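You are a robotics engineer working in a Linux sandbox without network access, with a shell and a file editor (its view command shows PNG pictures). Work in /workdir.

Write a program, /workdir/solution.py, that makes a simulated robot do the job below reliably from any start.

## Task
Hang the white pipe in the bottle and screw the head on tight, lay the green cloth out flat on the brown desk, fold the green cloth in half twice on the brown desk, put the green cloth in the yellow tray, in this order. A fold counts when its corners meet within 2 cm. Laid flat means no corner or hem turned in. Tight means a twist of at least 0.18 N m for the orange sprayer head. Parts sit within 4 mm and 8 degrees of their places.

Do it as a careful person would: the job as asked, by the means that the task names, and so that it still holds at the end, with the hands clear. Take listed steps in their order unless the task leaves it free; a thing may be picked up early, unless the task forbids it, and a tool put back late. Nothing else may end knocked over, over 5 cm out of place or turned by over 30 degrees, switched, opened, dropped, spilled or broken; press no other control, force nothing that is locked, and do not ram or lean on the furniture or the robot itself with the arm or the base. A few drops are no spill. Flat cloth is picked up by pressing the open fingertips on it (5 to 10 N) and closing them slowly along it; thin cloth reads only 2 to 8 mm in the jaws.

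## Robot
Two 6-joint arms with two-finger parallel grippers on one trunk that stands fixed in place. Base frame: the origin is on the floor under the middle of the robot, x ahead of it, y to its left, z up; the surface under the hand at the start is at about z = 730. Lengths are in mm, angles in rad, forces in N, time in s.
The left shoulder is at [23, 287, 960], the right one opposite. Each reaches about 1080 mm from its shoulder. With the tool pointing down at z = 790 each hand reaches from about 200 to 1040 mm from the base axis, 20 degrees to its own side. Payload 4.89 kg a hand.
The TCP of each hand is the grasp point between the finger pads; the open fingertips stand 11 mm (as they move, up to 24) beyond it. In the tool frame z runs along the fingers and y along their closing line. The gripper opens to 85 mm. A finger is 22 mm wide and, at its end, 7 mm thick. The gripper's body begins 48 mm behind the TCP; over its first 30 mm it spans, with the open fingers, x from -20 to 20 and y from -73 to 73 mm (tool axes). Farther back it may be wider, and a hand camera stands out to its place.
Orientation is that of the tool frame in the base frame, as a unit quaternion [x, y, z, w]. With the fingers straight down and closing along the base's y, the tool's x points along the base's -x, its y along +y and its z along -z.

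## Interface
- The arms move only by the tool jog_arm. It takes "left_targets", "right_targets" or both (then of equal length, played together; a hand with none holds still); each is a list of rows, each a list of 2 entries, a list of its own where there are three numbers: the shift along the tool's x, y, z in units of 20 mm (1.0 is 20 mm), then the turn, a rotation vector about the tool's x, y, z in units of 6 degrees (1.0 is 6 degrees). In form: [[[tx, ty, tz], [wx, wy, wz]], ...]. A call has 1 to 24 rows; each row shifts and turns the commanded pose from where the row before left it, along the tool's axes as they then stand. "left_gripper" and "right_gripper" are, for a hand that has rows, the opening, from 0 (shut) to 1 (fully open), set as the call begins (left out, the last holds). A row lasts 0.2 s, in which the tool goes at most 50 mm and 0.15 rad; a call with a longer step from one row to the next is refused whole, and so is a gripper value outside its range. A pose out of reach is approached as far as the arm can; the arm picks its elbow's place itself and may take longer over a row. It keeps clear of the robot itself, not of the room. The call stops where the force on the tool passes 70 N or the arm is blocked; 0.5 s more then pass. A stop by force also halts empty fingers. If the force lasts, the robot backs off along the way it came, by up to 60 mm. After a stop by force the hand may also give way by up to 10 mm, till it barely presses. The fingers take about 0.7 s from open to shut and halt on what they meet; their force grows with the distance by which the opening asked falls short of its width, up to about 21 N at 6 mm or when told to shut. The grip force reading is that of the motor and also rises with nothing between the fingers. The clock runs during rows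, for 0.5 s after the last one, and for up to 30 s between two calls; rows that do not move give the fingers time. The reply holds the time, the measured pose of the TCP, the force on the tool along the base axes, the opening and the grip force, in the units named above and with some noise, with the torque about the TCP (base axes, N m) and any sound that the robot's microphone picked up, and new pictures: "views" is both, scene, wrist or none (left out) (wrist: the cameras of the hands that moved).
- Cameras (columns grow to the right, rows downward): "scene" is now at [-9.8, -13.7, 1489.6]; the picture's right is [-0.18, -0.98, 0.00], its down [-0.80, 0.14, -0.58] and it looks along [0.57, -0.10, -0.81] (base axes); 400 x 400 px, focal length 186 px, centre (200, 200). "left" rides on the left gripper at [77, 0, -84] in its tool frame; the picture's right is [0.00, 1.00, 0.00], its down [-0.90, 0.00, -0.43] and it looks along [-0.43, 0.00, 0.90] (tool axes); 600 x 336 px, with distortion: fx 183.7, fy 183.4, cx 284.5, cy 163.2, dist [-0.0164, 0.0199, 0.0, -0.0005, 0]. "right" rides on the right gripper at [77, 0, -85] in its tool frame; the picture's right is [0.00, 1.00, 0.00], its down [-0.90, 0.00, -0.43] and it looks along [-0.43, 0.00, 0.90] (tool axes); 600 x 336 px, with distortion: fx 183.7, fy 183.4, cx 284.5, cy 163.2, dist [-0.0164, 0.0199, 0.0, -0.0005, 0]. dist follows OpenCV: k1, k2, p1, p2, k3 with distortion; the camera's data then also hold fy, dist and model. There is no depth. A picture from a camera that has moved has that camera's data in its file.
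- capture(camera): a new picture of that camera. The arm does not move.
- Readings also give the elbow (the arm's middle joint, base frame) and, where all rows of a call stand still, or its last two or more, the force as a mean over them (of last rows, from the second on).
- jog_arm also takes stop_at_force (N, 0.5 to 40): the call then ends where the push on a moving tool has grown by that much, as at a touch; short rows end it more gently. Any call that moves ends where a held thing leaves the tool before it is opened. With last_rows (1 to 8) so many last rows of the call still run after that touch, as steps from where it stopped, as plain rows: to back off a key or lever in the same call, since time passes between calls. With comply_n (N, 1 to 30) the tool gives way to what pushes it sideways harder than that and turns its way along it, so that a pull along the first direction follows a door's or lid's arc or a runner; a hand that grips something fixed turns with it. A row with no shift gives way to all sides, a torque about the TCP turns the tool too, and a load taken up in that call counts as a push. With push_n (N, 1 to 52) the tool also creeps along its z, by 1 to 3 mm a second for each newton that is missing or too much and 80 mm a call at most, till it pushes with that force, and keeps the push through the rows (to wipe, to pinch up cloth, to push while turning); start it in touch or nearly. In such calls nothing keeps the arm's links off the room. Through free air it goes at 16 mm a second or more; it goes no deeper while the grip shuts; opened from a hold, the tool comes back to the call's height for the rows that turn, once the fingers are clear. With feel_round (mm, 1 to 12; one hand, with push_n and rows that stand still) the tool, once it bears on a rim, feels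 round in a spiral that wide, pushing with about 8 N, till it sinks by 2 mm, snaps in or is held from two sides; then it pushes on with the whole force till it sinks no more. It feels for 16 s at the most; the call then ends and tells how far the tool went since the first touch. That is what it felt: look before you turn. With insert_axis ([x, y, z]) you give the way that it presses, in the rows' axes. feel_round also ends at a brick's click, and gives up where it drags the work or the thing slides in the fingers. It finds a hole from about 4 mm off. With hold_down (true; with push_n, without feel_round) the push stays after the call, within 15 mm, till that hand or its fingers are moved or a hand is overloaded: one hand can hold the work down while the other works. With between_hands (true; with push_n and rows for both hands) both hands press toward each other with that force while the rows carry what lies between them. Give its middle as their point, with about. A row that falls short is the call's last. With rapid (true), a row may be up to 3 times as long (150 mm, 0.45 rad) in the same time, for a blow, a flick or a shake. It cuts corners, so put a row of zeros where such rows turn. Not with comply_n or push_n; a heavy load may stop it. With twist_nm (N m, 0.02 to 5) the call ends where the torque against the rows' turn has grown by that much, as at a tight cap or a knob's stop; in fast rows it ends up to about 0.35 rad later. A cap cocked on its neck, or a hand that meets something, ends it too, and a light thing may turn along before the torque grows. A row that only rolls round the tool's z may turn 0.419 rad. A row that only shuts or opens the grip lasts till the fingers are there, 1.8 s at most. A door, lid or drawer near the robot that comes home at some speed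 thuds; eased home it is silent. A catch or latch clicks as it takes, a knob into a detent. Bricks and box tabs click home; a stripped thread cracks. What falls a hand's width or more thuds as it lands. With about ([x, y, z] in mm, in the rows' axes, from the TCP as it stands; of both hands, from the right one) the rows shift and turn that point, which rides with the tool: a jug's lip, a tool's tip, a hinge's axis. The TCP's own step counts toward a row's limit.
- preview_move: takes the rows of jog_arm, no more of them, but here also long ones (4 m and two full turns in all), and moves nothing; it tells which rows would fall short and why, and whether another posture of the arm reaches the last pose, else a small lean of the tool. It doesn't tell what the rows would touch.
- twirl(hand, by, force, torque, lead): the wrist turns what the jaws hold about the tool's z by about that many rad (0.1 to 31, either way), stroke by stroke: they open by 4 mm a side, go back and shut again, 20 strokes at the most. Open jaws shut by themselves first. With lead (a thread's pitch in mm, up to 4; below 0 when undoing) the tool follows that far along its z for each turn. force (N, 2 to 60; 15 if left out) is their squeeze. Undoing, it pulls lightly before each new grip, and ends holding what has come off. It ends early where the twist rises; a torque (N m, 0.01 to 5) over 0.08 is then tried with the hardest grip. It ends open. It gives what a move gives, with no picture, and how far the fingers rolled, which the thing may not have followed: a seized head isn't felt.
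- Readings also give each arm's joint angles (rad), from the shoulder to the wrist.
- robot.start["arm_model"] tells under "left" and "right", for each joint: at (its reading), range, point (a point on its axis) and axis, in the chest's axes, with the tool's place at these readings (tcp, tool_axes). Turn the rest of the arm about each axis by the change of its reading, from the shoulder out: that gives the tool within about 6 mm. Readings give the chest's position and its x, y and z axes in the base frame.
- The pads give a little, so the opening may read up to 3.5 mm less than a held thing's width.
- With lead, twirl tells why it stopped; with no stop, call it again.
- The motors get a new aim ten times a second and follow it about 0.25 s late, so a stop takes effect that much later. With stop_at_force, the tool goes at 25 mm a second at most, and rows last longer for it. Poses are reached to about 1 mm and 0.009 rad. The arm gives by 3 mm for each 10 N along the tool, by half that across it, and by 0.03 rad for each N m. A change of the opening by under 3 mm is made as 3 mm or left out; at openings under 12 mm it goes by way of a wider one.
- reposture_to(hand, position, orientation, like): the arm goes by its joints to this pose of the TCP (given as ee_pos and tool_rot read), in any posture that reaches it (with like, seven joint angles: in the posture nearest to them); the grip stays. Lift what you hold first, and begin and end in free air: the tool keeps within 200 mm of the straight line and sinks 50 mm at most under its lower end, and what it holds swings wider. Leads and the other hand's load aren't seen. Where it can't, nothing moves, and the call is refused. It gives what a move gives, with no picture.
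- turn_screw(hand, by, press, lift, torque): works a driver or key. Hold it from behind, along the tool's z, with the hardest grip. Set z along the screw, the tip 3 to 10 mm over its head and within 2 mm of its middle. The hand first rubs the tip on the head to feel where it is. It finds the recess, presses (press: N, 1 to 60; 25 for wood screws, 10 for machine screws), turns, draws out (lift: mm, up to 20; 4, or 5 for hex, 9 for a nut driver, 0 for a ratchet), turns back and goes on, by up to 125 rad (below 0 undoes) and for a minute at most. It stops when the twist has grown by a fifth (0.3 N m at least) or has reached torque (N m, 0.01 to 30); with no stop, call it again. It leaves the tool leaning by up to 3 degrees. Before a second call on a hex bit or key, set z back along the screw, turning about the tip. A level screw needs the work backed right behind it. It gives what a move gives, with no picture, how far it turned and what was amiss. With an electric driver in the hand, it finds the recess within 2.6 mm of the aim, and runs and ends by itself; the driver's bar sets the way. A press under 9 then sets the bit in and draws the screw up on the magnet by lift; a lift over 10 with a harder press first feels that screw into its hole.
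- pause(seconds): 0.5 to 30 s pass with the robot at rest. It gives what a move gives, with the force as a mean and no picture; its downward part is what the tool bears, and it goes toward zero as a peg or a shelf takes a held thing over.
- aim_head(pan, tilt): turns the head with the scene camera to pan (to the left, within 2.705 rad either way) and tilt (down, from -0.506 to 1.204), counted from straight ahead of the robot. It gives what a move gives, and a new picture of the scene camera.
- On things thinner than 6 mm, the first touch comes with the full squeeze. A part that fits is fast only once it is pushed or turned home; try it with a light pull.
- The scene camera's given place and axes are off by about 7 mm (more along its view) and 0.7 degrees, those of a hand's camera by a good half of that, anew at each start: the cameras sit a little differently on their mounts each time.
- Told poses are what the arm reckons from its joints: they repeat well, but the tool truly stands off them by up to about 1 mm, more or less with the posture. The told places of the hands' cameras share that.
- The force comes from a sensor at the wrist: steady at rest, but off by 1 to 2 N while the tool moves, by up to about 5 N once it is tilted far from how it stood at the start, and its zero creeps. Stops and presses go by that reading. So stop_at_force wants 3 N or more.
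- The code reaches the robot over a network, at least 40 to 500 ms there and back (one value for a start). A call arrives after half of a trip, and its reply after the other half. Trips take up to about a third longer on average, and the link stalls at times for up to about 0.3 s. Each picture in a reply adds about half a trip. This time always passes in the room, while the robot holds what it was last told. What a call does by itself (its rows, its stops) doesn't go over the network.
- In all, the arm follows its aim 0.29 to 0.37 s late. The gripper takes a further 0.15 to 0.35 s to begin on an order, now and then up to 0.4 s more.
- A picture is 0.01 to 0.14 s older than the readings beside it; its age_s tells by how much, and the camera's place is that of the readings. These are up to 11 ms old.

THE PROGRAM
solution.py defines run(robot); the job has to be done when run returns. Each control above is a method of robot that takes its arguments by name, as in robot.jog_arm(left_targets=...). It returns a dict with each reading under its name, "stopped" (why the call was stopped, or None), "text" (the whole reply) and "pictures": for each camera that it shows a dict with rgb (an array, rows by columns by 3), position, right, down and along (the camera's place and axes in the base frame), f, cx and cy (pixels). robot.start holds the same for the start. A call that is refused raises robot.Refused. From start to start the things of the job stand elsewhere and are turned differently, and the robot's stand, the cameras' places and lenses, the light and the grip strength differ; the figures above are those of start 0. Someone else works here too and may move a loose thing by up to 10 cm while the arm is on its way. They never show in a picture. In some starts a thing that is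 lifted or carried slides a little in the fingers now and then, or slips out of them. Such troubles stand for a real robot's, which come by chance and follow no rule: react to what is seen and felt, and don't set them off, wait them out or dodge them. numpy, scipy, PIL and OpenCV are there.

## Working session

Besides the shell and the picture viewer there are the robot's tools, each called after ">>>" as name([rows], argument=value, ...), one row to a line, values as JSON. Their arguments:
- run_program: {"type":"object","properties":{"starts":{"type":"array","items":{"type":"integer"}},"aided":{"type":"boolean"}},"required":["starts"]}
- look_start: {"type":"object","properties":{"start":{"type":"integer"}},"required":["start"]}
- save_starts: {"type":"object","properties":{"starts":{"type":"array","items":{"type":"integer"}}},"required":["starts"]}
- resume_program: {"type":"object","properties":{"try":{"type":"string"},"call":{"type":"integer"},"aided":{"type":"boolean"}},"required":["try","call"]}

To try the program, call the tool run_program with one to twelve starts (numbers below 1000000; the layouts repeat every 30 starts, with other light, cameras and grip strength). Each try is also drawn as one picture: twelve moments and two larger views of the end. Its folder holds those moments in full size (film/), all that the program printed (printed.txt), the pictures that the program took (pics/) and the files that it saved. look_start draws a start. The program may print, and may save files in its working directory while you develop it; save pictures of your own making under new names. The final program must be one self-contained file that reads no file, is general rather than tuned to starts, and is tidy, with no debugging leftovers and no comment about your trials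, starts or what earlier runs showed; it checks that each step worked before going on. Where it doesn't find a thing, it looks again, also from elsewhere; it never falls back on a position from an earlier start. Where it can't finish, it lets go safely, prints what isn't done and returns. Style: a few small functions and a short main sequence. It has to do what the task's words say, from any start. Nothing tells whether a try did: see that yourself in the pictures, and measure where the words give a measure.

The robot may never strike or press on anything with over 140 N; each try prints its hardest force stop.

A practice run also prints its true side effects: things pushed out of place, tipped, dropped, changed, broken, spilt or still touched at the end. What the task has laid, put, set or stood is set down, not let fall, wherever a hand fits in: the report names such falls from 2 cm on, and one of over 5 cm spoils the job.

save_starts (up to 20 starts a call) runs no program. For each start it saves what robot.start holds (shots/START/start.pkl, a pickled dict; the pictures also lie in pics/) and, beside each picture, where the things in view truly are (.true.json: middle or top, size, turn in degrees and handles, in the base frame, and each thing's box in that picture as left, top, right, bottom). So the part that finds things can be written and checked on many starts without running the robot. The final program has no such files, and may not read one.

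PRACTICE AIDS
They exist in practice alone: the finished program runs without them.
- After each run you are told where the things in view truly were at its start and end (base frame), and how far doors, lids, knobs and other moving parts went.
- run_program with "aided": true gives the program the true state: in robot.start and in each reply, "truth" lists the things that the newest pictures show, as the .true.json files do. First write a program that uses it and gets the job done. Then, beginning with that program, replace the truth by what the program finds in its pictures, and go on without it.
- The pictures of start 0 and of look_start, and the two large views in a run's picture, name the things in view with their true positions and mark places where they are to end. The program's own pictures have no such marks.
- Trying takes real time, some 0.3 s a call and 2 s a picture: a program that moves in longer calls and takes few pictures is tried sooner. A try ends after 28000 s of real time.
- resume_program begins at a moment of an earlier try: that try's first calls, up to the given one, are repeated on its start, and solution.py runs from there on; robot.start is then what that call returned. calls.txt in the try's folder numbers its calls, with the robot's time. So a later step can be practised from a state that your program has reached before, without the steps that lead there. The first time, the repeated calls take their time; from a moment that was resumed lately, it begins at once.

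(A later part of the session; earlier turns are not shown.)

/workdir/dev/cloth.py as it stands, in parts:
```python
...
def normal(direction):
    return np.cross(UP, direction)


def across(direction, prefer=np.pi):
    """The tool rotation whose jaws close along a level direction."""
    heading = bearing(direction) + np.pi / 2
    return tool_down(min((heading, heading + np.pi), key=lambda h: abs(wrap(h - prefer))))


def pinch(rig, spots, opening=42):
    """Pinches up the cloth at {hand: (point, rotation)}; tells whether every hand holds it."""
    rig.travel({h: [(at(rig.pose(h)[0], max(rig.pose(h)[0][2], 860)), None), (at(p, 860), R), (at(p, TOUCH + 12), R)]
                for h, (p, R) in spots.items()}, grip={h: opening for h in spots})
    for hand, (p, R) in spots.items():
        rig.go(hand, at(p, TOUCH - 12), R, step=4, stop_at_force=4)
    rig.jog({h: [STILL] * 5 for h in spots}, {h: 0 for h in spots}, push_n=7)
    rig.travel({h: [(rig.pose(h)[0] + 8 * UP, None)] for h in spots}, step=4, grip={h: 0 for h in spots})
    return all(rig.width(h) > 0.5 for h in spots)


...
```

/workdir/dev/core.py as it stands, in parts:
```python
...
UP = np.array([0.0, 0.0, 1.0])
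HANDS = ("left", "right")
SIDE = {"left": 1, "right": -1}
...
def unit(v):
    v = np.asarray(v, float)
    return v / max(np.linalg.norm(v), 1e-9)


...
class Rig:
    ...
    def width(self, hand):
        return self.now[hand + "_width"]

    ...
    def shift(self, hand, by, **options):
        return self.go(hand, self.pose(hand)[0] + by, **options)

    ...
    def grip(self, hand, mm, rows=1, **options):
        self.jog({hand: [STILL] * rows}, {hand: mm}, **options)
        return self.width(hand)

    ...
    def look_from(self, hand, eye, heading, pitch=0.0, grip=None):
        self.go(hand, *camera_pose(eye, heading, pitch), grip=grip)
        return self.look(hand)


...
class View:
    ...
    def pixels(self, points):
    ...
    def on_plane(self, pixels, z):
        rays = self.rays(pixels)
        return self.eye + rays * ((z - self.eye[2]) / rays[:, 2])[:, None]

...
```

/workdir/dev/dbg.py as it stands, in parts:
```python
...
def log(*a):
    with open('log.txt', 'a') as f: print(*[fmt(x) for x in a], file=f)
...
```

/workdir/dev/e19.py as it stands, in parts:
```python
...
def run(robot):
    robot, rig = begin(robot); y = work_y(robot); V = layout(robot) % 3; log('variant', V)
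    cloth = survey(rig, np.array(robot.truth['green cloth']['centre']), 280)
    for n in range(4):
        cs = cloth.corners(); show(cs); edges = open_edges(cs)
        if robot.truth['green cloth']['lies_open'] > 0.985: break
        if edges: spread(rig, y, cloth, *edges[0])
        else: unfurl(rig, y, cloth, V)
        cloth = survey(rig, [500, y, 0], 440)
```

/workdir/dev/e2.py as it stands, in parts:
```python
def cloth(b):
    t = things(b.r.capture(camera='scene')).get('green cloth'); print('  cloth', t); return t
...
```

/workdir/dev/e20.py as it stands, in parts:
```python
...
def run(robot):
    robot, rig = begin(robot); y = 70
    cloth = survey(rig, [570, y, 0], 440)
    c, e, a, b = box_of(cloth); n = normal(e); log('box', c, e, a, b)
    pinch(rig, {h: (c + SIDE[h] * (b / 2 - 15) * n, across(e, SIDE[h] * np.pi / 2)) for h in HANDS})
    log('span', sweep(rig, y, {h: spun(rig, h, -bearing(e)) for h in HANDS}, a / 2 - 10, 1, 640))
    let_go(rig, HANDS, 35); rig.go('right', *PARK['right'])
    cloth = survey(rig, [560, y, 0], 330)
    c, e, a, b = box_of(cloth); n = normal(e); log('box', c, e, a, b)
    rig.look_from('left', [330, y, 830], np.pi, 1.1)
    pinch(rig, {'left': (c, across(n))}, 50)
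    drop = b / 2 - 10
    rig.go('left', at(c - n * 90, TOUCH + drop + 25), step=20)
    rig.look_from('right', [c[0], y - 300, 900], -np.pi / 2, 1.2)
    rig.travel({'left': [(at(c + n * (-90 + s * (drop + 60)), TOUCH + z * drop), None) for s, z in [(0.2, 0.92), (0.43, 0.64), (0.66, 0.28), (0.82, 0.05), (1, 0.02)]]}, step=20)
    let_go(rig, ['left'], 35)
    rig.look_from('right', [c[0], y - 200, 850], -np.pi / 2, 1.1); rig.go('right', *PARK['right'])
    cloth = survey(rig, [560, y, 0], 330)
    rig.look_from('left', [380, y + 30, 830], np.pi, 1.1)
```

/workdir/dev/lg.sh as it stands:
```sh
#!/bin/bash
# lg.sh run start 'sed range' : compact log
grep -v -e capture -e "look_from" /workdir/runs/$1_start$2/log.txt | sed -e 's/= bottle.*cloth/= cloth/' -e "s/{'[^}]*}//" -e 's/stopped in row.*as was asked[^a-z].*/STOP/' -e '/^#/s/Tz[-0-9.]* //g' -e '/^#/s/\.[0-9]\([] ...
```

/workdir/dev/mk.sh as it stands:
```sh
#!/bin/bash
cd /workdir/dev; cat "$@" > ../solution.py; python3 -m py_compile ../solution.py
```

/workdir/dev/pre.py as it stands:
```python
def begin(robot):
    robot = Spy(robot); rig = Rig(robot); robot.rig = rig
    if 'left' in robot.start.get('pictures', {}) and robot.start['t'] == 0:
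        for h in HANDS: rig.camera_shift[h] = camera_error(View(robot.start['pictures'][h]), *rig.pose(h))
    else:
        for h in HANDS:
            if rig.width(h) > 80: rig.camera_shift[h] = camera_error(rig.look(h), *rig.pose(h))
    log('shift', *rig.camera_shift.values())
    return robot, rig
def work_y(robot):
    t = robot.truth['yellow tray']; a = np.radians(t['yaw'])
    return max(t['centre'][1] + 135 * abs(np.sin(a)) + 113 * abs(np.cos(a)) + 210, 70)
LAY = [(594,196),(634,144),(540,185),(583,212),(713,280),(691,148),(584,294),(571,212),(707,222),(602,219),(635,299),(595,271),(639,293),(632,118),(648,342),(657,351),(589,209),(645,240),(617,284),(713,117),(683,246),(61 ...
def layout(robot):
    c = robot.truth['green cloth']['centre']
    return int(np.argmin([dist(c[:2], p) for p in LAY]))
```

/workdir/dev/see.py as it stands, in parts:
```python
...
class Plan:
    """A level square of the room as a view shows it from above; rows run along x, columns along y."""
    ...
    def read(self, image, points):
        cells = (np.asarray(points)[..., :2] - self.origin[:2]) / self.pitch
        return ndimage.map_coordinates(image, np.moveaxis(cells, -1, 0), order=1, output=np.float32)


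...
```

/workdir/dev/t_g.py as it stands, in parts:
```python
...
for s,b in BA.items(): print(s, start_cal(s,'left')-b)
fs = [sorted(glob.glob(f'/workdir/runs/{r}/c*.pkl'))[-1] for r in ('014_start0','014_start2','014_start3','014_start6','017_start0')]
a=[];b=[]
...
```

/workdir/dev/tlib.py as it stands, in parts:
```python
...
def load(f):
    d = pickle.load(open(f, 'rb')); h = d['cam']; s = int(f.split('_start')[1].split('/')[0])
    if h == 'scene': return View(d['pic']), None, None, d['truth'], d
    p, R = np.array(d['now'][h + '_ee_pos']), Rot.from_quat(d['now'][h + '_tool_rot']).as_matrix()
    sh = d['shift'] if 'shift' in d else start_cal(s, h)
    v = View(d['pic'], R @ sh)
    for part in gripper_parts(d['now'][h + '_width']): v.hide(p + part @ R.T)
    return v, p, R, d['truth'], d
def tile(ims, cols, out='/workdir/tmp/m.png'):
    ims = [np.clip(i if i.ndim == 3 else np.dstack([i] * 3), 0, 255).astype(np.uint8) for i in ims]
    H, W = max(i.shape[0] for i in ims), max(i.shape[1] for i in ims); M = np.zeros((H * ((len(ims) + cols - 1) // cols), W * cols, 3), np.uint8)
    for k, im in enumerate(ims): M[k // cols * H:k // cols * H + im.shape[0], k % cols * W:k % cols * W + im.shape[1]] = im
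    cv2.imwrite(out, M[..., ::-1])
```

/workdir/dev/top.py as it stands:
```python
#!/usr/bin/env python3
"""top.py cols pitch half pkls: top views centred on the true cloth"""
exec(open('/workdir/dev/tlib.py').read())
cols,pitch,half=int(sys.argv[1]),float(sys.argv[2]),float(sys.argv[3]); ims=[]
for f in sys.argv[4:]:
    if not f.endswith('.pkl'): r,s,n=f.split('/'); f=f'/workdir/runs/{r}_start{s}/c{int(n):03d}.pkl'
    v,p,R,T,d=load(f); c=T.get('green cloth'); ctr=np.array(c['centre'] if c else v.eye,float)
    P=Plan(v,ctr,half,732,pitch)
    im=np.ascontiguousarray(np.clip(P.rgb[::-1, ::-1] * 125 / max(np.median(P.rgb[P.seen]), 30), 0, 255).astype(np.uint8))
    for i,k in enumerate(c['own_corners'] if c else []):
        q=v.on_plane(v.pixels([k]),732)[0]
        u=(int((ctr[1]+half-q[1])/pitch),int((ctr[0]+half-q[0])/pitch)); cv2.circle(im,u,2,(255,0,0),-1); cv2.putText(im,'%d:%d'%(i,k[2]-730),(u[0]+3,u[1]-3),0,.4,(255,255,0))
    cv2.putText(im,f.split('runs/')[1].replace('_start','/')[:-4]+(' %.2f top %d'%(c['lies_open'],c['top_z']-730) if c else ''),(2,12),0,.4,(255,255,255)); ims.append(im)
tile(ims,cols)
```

```bash
cd /workdir; C=140 dev/lg.sh 026 7 | grep -v "^#.*let_go" | tail -42; ls runs/026_start7/*.pkl | wc -l; cat > dev/mix.py <<'E'
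#!/usr/bin/env python3
"""mix.py run_dir cols [half pitch]: all captures of a run: top views for surveys, raw crops otherwise"""
exec(open('/workdir/dev/tlib.py').read())
r,cols=sys.argv[1],int(sys.argv[2]); half,pitch=(float(sys.argv[3]),float(sys.argv[4])) if len(sys.argv)>3 else (190,1.13); ims=[]
for f in sorted(glob.glob(f'/workdir/runs/{r}/c*.pkl'))[int(os.environ.get('A',0)):int(os.environ.get('B',99))]:
    v,p,R,T,d=load(f); c=T.get('green cloth')
    if 'begin' in d['who']: continue
    if 'survey' in d['who'] and c:
        ctr=np.array(c['centre'],float); P=Plan(v,ctr,half,732,pitch)
        im=np.ascontiguousarray(np.clip(P.rgb[::-1, ::-1] * 125 / max(np.median(P.rgb[P.seen]), 30), 0, 255).astype(np.uint8))
        for i,k in enumerate(c['own_corners']):
            q=v.on_plane(v.pixels([k]),732)[0]
            u=(int((ctr[1]+half-q[1])/pitch),int((ctr[0]+half-q[0])/pitch)); cv2.circle(im,u,2,(255,0,0),-1); cv2.putText(im,'%d:%d'%(i,k[2]-730),(u[0]+3,u[1]-3),0,.4,(255,255,0))
    else: im=np.ascontiguousarray(v.rgb[:, 116:452] if v.rgb.shape[1]>500 else cv2.resize(v.rgb,(336,336)))
    cv2.putText(im,f[-7:-4]+(' %.2f top %d'%(c['lies_open'],c['top_z']-730) if c else ''),(2,12),0,.4,(255,255,255)); ims.append(im)
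tile(ims,cols)
E
python3 dev/mix.py 026_start7 4
```

```text
= cloth [[319,196,731],[312,-66,739],[606,-84,731],[629,189,735]] 0.96 top 744
shift [-0.4,3.1,-1.5] [0.0,0.0,0.0]
box [480.4,59.8,730.0] [1.0,-0.0,-0.0] 275.28 269.79
#4 t110 pinch  l [483,180,767] F[-1,1,1] w42.1 g0 r [477,-57,767] F[-1,0,0] w42.1 g0
= tray [702,-382,756] y-93 t0
#5 t112 pinch  l [484,179,754] F[0,0,1] w42.5 g0 STOP
= cloth [[319,196,731],[312,-66,739],[606,-84,731],[630,189,735]] 0.96 top 744
#6 t114 pinch  r [477,-59,753] F[-1,0,1] w42.1 g0 STOP
#7 t120 pinch  l [483,179,755] F[-2,1,8] w2.9 g9 r [477,-59,755] F[-1,-1,8] w2.9 g11
= cloth [[355,219,731],[312,-52,737],[587,-82,731],[610,192,735]] 0.86 top 755
#8 t121 pinch  l [483,179,761] F[-1,0,0] w2.9 g9 r [477,-59,761] F[-1,0,0] w2.9 g11
= cloth [[354,219,731],[312,-52,737],[586,-82,731],[609,191,735]] 0.85 top 757
#9 t124 sweep  l [420,180,907] F[-1,0,0] w2.9 g9 r [420,-39,906] F[-1,0,0] w2.9 g11
= cloth [[362,224,755],[363,-45,732],[438,-67,776],[446,199,761]] 0.21 top 897
#10 t126 sweep  l [421,195,907] F[-1,-1,0] w2.9 g9 r [420,-55,907] F[0,1,0] w2.9 g11 STOP
= cloth [[414,230,745],[386,-43,731],[428,-73,773],[434,200,758]] 0.12 top 898
#11 t130 sweep  l [640,194,757] F[-1,0,2] w2.9 g9 r [640,-54,756] F[-1,0,3] w2.5 g24
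= cloth [[505,233,731],[468,-42,737],[535,-74,731],[517,200,731]] 0.55 top 748
span 247.40
= cloth [[493,231,731],[455,-40,736],[519,-71,731],[505,199,731]] 0.56 top 746
= cloth [[493,232,731],[455,-40,737],[520,-71,731],[505,199,731]] 0.58 top 745
#14 t136   r [429,-300,1098] F[0,-1,0] w35.6 g0
box [534.3,78.2,730.0] [1.0,-0.1,-0.0] 141.86 292.74
#19 t145 pinch  l [534,78,766] F[-1,1,0] w50.0 g0
#20 t146 pinch  l [535,78,753] F[0,0,2] w50.0 g0 STOP
= cloth [[493,232,731],[455,-40,737],[520,-71,731],[505,199,731]] 0.57 top 745
#21 t150 pinch  l [535,79,756] F[-1,2,6] w6.5 g20
= cloth [[480,205,731],[459,-17,736],[506,-50,731],[495,174,731]] 0.47 top 771
#22 t152 pinch  l [535,79,762] F[0,0,0] w4.0 g24
= cloth [[480,203,731],[457,-13,736],[507,-51,731],[496,173,731]] 0.47 top 776
#23 t154   l [530,-12,915] F[0,0,0] w4.0 g23
= cloth [[487,13,769],[468,-14,792],[505,-48,758],[502,-17,789]] 0.12 top 914
= cloth [[485,13,769],[466,-20,794],[506,-49,758],[501,-16,789]] 0.13 top 913
= cloth [[485,13,769],[467,-20,793],[507,-49,758],[502,-16,788]] 0.12 top 913
#26 t161   l [540,184,761] F[0,-2,9] w4.3 g23
= cloth [[485,78,731],[476,86,735],[531,53,731],[518,90,736]] 0.23 top 768
= cloth [[488,62,731],[479,69,736],[535,38,731],[520,75,735]] 0.24 top 770
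= cloth [[488,62,731],[479,68,736],[535,37,731],[520,74,735]] 0.24 top 771
#31 t170   r [429,-300,1099] F[0,0,0] w35.6 g0
8
```

View /workdir/tmp/m.png

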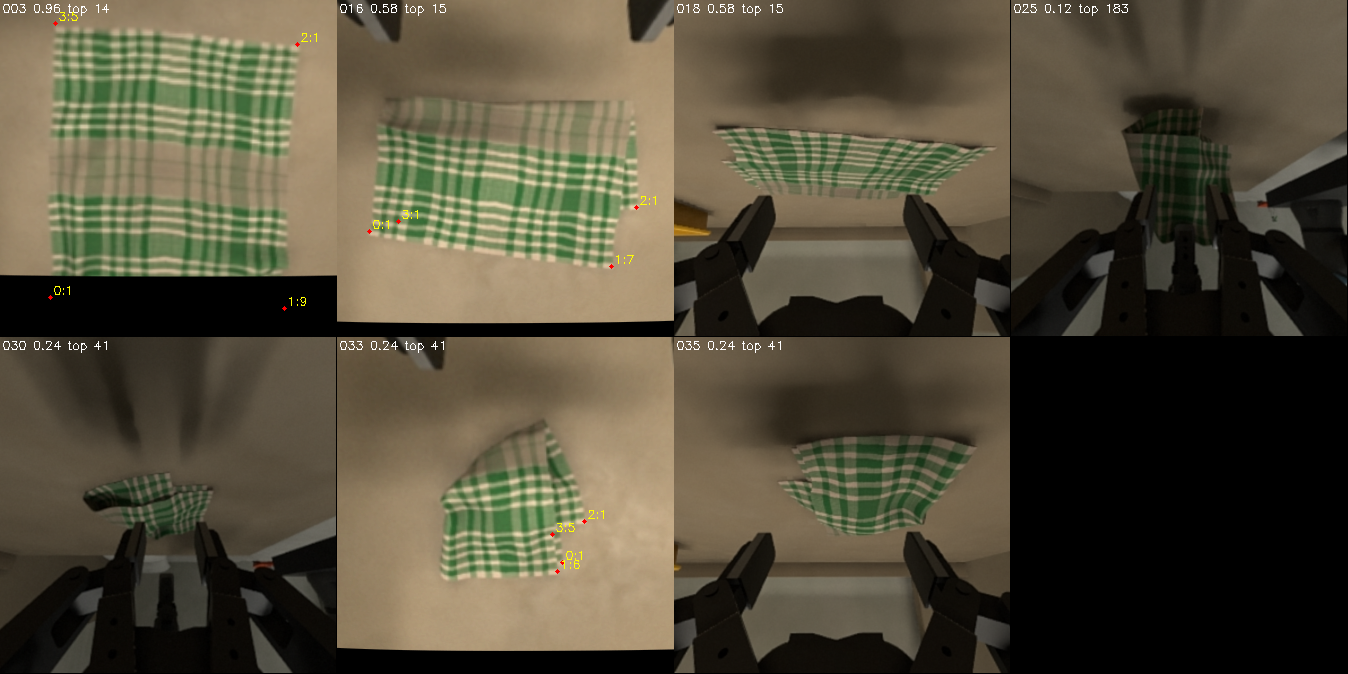

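```bash
cd /workdir/dev; python3 - <<'E'
s=open('e20.py').read()
s=s.replace("[570, y, 0], 440","[460, y, 0], 440")
s=s.replace("""    pinch(rig, {h: (c + SIDE[h] * (b / 2 - 15) * n, across(e, SIDE[h] * np.pi / 2)) for h in HANDS})
""","""    K = np.array(robot.truth['green cloth']['own_corners']); M = {'left': (K[0] + K[3]) / 2, 'right': (K[1] + K[2]) / 2}
    for h in HANDS:
        q = c + SIDE[h] * (b / 2 - 25) * n; s = np.arange(-60, 61.)
        prof = cloth.plan.read(cloth.green, q + s[:, None, None] * e + np.arange(-15, 16, 2.)[None, :, None] * n).mean(1)
        box = np.convolve(prof, np.r_[[1] * 6, [-1 / 5.5] * 65, [1] * 6], 'same'); off = s[np.argmax(box[30:-30]) + 30]
        log(h, 'band', off, 'truth', (M[h] - q) @ e)
        line = cloth.points[abs((cloth.points - q) @ e - off) < 60]
        M[h] = q + off * e + SIDE[h] * n * (np.percentile((line - q) @ n * SIDE[h], 99.3) - 15)
    pinch(rig, {h: (M[h], across(e, SIDE[h] * np.pi / 2)) for h in HANDS})
""")
s=s.replace("a / 2 - 10, 1, 640","150, 1, 640").replace("pinch(rig, {'left': (c, across(n))}, 50)","pinch(rig, {'left': (c - 10 * e, across(n))}, 44)")
open('e20.py','w').write(s)
E
./mk.sh core.py see.py cloth.py dbg.py pre.py e20.py
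```

```text
(no output)
```

>>> resume_program(try="025_start7", call=34, aided=true)

```text
start 7: the program ran to its end; ended at 177 s after 35 calls; force stops 0; side effects: none; picture: runs/027_start7/film.png
truly, at the start (base frame, mm): small bottle middle [754.0, -464.0, 809.0], turned -93.0 degrees; suction pipe middle [706.0, -320.0, 741.0], turned -93.0 degrees; orange sprayer head middle [654.0, -444.0, 764.0], turned -93.0 degrees; green cloth middle [571.0, 212.0, 749.0], its own corners [[601.0, 203.0, 731.0], [627.0, 126.0, 739.0], [527.0, 196.0, 766.0], [609.0, 335.0, 732.0]], 23% lying open; brown desk top [663.0, -45.0, 730.0], turned -90.0 degrees; round tray top [702.0, -382.0, 734.0], turned -93.0 degrees; yellow tray middle [702.0, -382.0, 756.0], turned -93.0 degrees
truly, at the end (base frame, mm): small bottle middle [754.0, -464.0, 809.0], turned -93.0 degrees; suction pipe middle [706.0, -320.0, 741.0], turned -93.0 degrees; orange sprayer head middle [654.0, -444.0, 764.0], turned -93.0 degrees; green cloth middle [550.0, 104.0, 743.0], its own corners [[491.0, 76.0, 732.0], [488.0, 58.0, 734.0], [496.0, -34.0, 731.0], [494.0, 206.0, 750.0]], 30% lying open; brown desk top [663.0, -45.0, 730.0], turned -90.0 degrees; round tray top [702.0, -382.0, 734.0], turned -93.0 degrees
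```

```bash
cd /workdir; C=140 dev/lg.sh 027 7 | grep -v "^#.*let_go" | tail -42 | cut -c1-110; python3 dev/mix.py 027_start7 4
```

```text
= cloth [[319,196,731],[312,-66,739],[606,-84,731],[629,189,735]] 0.96 top 744
shift [-0.4,3.1,-1.5] [0.0,0.0,0.0]
box [464.0,60.9,730.0] [1.0,-0.0,-0.0] 306.97 268.72
left band 1.00 truth 5.53
right band -9.00 truth -0.45
#4 t109 pinch  l [467,174,766] F[0,0,0] w42.1 g0 r [451,-47,767] F[0,0,0] w42.1 g0
= tray [702,-382,756] y-93 t0
#5 t111 pinch  l [469,174,753] F[0,1,2] w42.5 g0 STOP
#6 t113 pinch  r [451,-48,753] F[-1,0,2] w42.1 g0 STOP
#7 t120 pinch  l [468,174,756] F[0,1,2] w2.9 g7 r [451,-48,755] F[-3,-2,12] w2.5 g24
= cloth [[335,203,731],[317,-64,737],[591,-84,731],[612,191,735]] 0.88 top 747
#8 t121 pinch  l [469,174,762] F[-1,1,0] w2.9 g7 r [450,-48,760] F[-1,-1,0] w2.5 g24
= cloth [[332,203,731],[316,-64,737],[590,-84,731],[611,191,735]] 0.88 top 753
#9 t123 sweep  l [396,173,929] F[0,0,0] w2.9 g7 r [397,-34,930] F[0,-1,0] w2.5 g24
= cloth [[394,203,763],[379,-64,775],[394,-70,768],[404,202,764]] 0.11 top 922
#10 t125 sweep  l [397,187,929] F[0,-2,0] w2.9 g7 r [397,-48,930] F[-1,2,0] w2.5 g24 STOP
= cloth [[391,206,763],[382,-66,771],[403,-69,768],[404,205,763]] 0.06 top 922
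#11 t129 sweep  l [639,188,756] F[-1,0,2] w2.9 g6 r [640,-45,756] F[-2,0,5] w2.5 g24
= cloth [[496,210,733],[499,-65,737],[504,-68,731],[498,207,731]] 0.47 top 748
span 232.30
= cloth [[482,208,733],[485,-64,738],[490,-68,731],[484,206,731]] 0.51 top 744
#14 t136   r [432,-300,1100] F[0,-1,0] w35.6 g0
box [545.6,72.6,730.0] [1.0,0.0,0.0] 125.32 277.54
#19 t145 pinch  l [535,72,766] F[-1,1,0] w43.9 g0
#20 t146 pinch  l [536,72,754] F[0,0,3] w44.3 g0 STOP
#21 t153 pinch  l [536,72,756] F[-1,1,7] w2.5 g10
= cloth [[470,181,733],[490,-48,738],[488,-63,731],[480,198,731]] 0.47 top 752
#22 t154 pinch  l [535,72,760] F[0,0,0] w2.5 g10
= cloth [[469,183,732],[489,-50,738],[488,-65,731],[480,199,731]] 0.48 top 756
#23 t157   l [546,-17,908] F[-1,0,0] w2.5 g10
= cloth [[492,-18,765],[495,-36,765],[495,-77,731],[475,160,731]] 0.24 top 901
= cloth [[496,-6,764],[495,-37,765],[495,-77,731],[475,160,731]] 0.24 top 901
#26 t164   l [544,171,758] F[-1,0,1] w2.5 g9
= cloth [[493,80,733],[489,63,735],[499,-37,731],[494,201,751]] 0.28 top 766
= cloth [[491,76,732],[488,58,735],[496,-34,731],[498,205,755]] 0.28 top 767
= cloth [[491,76,732],[488,58,734],[496,-34,731],[494,206,750]] 0.30 top 768
#31 t173   r [431,-300,1098] F[0,-1,0] w35.6 g0
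```

View /workdir/tmp/m.png

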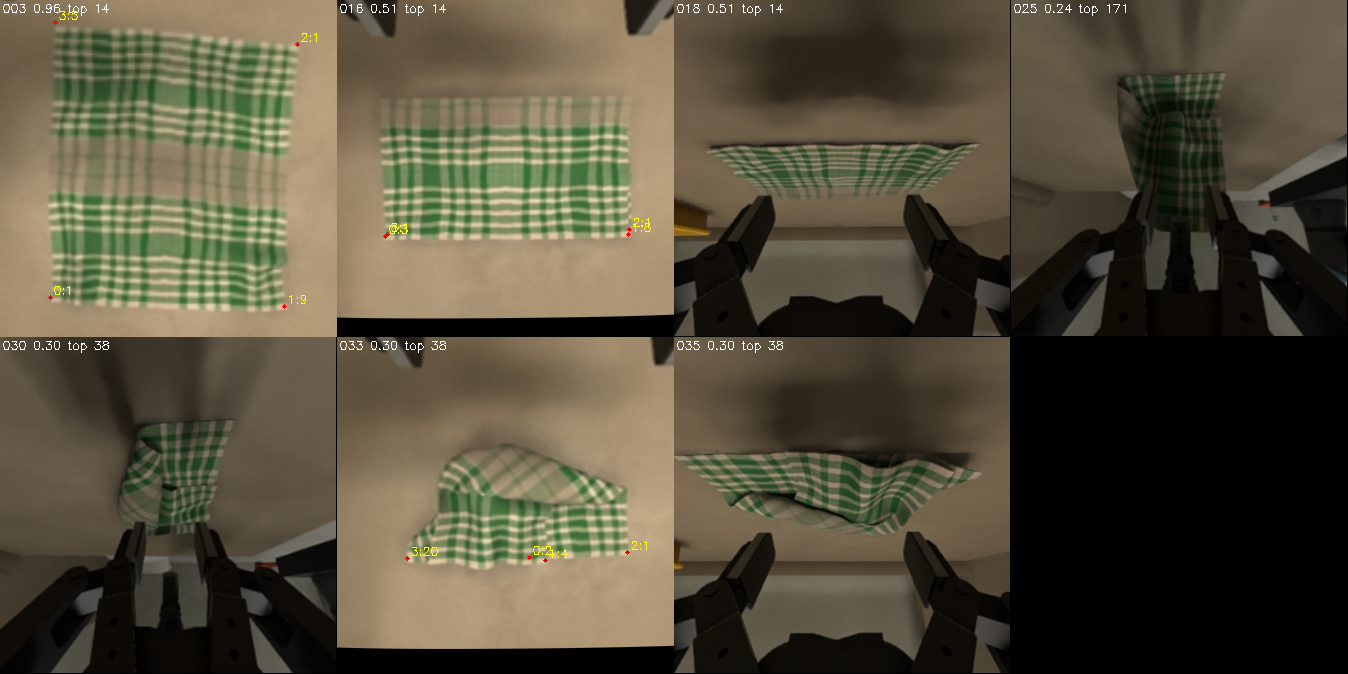

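```bash
cd /workdir/dev
sed -i 's/def pinch(rig, spots, opening=42):/def pinch(rig, spots, opening=42, press=7):/; s/push_n=7)/push_n=press)/' cloth.py
cat > e21.py <<'E'

def run(robot):
    robot, rig = begin(robot)
    for n, (dx, dy, op, f) in enumerate([(18, 80, 44, 10), (18, -80, 60, 7), (135, 40, 44, 7), (70, -40, 60, 10), (18, 0, 70, 7), (135, -80, 60, 7), (70, 80, 44, 14), (18, -40, 60, 10), (70, 0, 80, 10), (18, 40, 60, 14)]):
        rig.look_from('left', [540, 70, 1000], np.pi, 0.25)
        K = np.array(robot.truth['green cloth']['own_corners']); c = K.mean(0); n_ = unit((K[0] + K[3] - K[1] - K[2]) * [1, 1, 0]); e = -normal(n_)
        pinch(rig, {'left': (c + dx * e + dy * n_, across(n_))}, op, f)
        K2 = np.array(robot.truth['green cloth']['own_corners'])
        log('!', dx, dy, op, f, 'w', rig.width('left'), 'top', (K[0] - K[1] - K2[0] + K2[1]) @ n_, 'bottom', (K[3] - K[2] - K2[3] + K2[2]) @ n_)
        rig.shift('left', -6 * UP); rig.grip('left', op + 5, 2); rig.shift('left', 60 * UP)
E
./mk.sh core.py see.py cloth.py dbg.py pre.py e21.py; sed -n 47,50p ../runs/027_start7/calls.txt
```

```text
47 132.2 s jog_arm
48 136.2 s jog_arm
49 139.3 s jog_arm
50 139.4 s capture
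```

>>> resume_program(try="027_start7", call=48, aided=true)

```text
start 7: the program ran to its end; ended at 304 s after 90 calls; force stops 0; side effects: none; picture: runs/028_start7/film.png
truly, at the start (base frame, mm): small bottle middle [754.0, -464.0, 809.0], turned -93.0 degrees; suction pipe middle [706.0, -320.0, 741.0], turned -93.0 degrees; orange sprayer head middle [654.0, -444.0, 764.0], turned -93.0 degrees; green cloth middle [571.0, 212.0, 749.0], its own corners [[601.0, 203.0, 731.0], [627.0, 126.0, 739.0], [527.0, 196.0, 766.0], [609.0, 335.0, 732.0]], 23% lying open; brown desk top [663.0, -45.0, 730.0], turned -90.0 degrees; round tray top [702.0, -382.0, 734.0], turned -93.0 degrees; yellow tray middle [702.0, -382.0, 756.0], turned -93.0 degrees
truly, at the end (base frame, mm): small bottle middle [754.0, -464.0, 809.0], turned -93.0 degrees; suction pipe middle [706.0, -320.0, 741.0], turned -93.0 degrees; orange sprayer head middle [654.0, -444.0, 764.0], turned -93.0 degrees; green cloth middle [552.0, 80.0, 737.0], its own corners [[471.0, 176.0, 732.0], [493.0, -24.0, 737.0], [482.0, -40.0, 731.0], [475.0, 174.0, 731.0]], 41% lying open; brown desk top [663.0, -45.0, 730.0], turned -90.0 degrees; round tray top [702.0, -382.0, 734.0], turned -93.0 degrees
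```

```bash
cd /workdir; grep -e '^!' -e "push_n" runs/028_start7/log.txt | cut -c1-130 | sed 's/{.*}//'; python3 dev/top.py 5 1.3 190 $(ls /workdir/runs/028_start7/c*.pkl)
```

```text
#5 t150 pinch  l [502.9, 149.8, 757.4] F[0, 0, 10] Tz-0.01 w6.1 g11
! 18 80 44 10 w 2.50 top 56.93 bottom 37.96
#14 t166 pinch  l [494.7, 1.6, 757.0] F[0, 0, 7] Tz-0.02 w12.2 g24
! 18 -80 60 7 w 12.20 top 24.90 bottom 21.91
#23 t184 pinch  l [608.2, 124.2, 756.5] F[0, 0, 6] Tz0.00 w2.2 g8
! 135 40 44 7 w 1.40 top -18.02 bottom -16.12
#32 t198 pinch  l [558.8, 42.4, 756.4] F[-1, 2, 9] Tz-0.02 w13.0 g24
! 70 -40 60 10 w 13.00 top 34.61 bottom 33.93
#41 t214 pinch  l [502.5, 75.3, 756.9] F[1, 1, 7] Tz-0.02 w14.4 g23
! 18 0 70 7 w 14.40 top 32.14 bottom 31.30
#50 t229 pinch  l [618.2, -0.1, 756.6] F[-1, 1, 7] Tz-0.02 w4.3 g24
! 135 -80 60 7 w 4.30 top -11.94 bottom -6.54
#59 t247 pinch  l [549.7, 150.4, 756.1] F[-1, 1, 17] Tz0.00 w3.2 g10
! 70 80 44 14 w 2.90 top 24.35 bottom 32.58
#68 t263 pinch  l [505.4, 26.9, 756.6] F[0, -1, 9] Tz0.00 w4.7 g24
! 18 -40 60 10 w 4.30 top 33.71 bottom 17.28
#77 t282 pinch  l [552.4, 79.2, 756.2] F[0, 1, 11] Tz-0.01 w6.1 g7
! 70 0 80 10 w 4.30 top 55.28 bottom 45.50
#86 t298 pinch  l [501.7, 102.8, 756.9] F[2, -1, 14] Tz-0.02 w7.9 g12
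! 18 40 60 14 w 7.90 top 40.92 bottom 41.91
```

View /workdir/tmp/m.png

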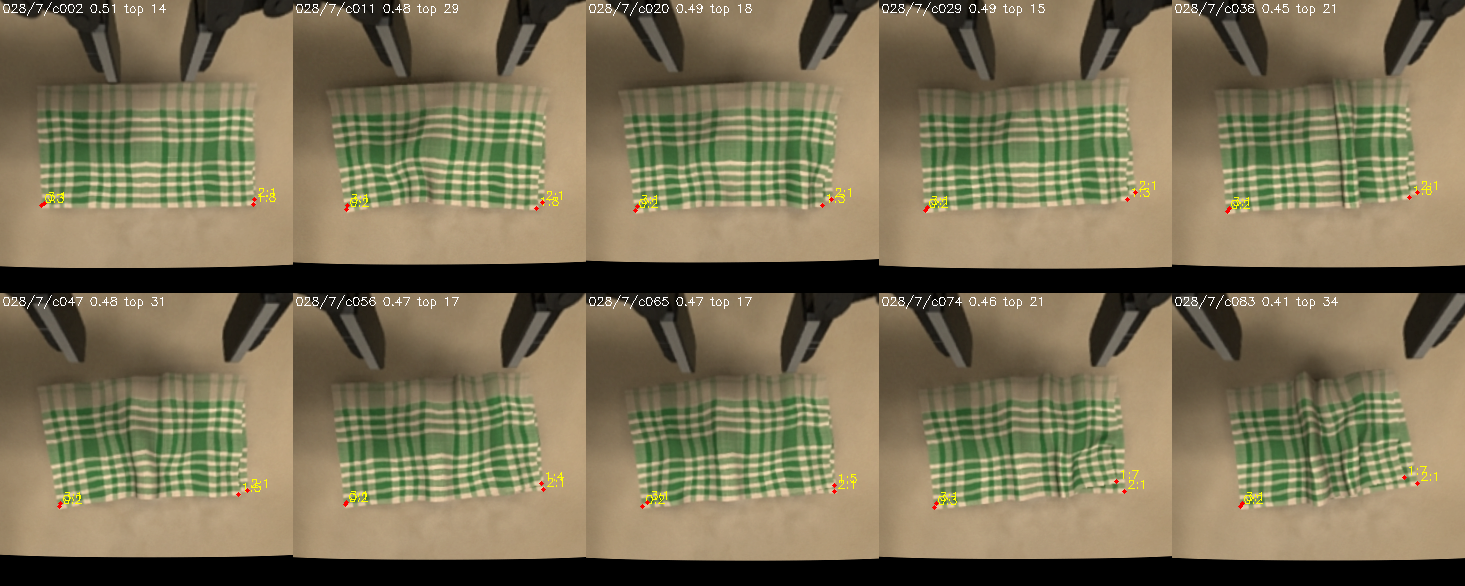

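```bash
cd /workdir; python3 dev/top.py 4 1 190 025/1/22 025/1/35 025/1/58 025/7/48 025/8/33 025/8/46 025/9/32 025/9/45 025/3/70 025/3/83 025/3/96 025/6/22; for a in "9 #2[3-9]" "11 #2[3-9]" "1 #3[6-9]"; do set -- $a; C=120 dev/lg.sh 025 $1 | grep -A1 -e "^$2" | grep -v -e '--' | head -12; done
```

```text
#23 t67 pinch<spread  l [486,24,767] F[0,0,0] w41.7 g0 r [623,-108,767] F[0,1,1] w42.0 g0
#24 t69 pinch<spread  l [487,25,754] F[0,1,2] w42.0 g0 STOP
= cloth [[447,45,731],[638,-136,731],[536,60,731],[663,265,731]] 0.63 top 754
#25 t70 pinch<spread  r [623,-109,753] F[0,0,1] w42.0 g0 STOP
= cloth [[447,45,731],[640,-139,731],[536,60,731],[663,265,731]] 0.63 top 754
#26 t77 pinch<spread  l [488,24,755] F[0,1,7] w0.0 g15 r [623,-108,755] F[-2,0,8] w2.4 g28
= cloth [[458,38,731],[627,-128,731],[536,59,731],[661,263,731]] 0.60 top 754
#27 t78 pinch<spread  l [487,25,759] F[0,1,-1] w0.0 g14 r [623,-108,760] F[0,0,0] w2.4 g28 stopped in row 3 (left hand):
= cloth [[452,33,731],[633,-129,731],[536,59,731],[661,263,731]] 0.61 top 754
#28 t80 let_go<spread  l [487,25,759] F[0,0,-1] w49.5 g0 r [623,-108,760] F[0,0,0] w50.4 g0
= cloth [[452,33,731],[645,-142,731],[536,59,731],[661,263,731]] 0.62 top 754
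#29 t81 let_go<spread  l [486,25,848] F[0,0,0] w49.5 g0 r [623,-108,850] F[0,1,1] w50.4 g0
#23 t67 pinch<spread  l [475,71,767] F[0,0,0] w42.0 g0 r [610,-58,767] F[0,0,0] w42.0 g0
#24 t69 pinch<spread  l [476,72,753] F[0,0,1] w42.3 g0 STOP
= cloth [[441,88,731],[633,-97,735],[622,106,731],[640,268,731]] 0.75 top 753
#25 t71 pinch<spread  r [610,-58,754] F[0,0,1] w42.0 g0 STOP
= cloth [[441,88,731],[633,-98,734],[622,106,731],[640,268,731]] 0.75 top 753
#26 t78 pinch<spread  l [478,71,755] F[2,-3,6] w0.0 g19 r [609,-57,756] F[-5,4,7] w3.1 g8
= cloth [[454,68,731],[618,-87,735],[627,98,731],[639,266,731]] 0.71 top 753
#27 t79 pinch<spread  l [476,72,759] F[0,0,0] w0.0 g19 r [610,-59,760] F[0,0,0] w2.8 g8 stopped in row 3 (left hand): th
= cloth [[449,70,731],[621,-89,731],[627,97,731],[639,266,731]] 0.72 top 753
#28 t81 let_go<spread  l [476,72,759] F[0,0,0] w50.0 g0 r [610,-59,760] F[-1,0,-1] w50.0 g0
= cloth [[449,70,731],[637,-102,733],[627,97,731],[639,266,731]] 0.74 top 753
#29 t82 let_go<spread  l [476,73,850] F[0,0,-1] w50.0 g0 r [610,-59,850] F[0,0,0] w50.0 g0
#36 t114 pinch<spread  l [463,192,766] F[0,0,0] w42.3 g0 r [456,-33,765] F[0,0,0] w42.3 g0
#37 t116 pinch<spread  l [463,193,753] F[0,-2,2] w42.3 g0 STOP
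= cloth [[446,-75,733],[713,-69,733],[711,179,731],[451,235,734]] 0.92 top 747
#38 t118 pinch<spread  r [456,-32,754] F[0,0,1] w42.9 g0 STOP
= cloth [[446,-75,732],[713,-69,733],[711,179,731],[451,235,734]] 0.92 top 747
#39 t125 pinch<spread  l [463,193,755] F[0,-2,7] w3.2 g4 r [457,-32,755] F[-1,0,8] w0.0 g30
= cloth [[447,-54,736],[706,-73,734],[714,198,731],[452,223,734]] 0.90 top 746
```

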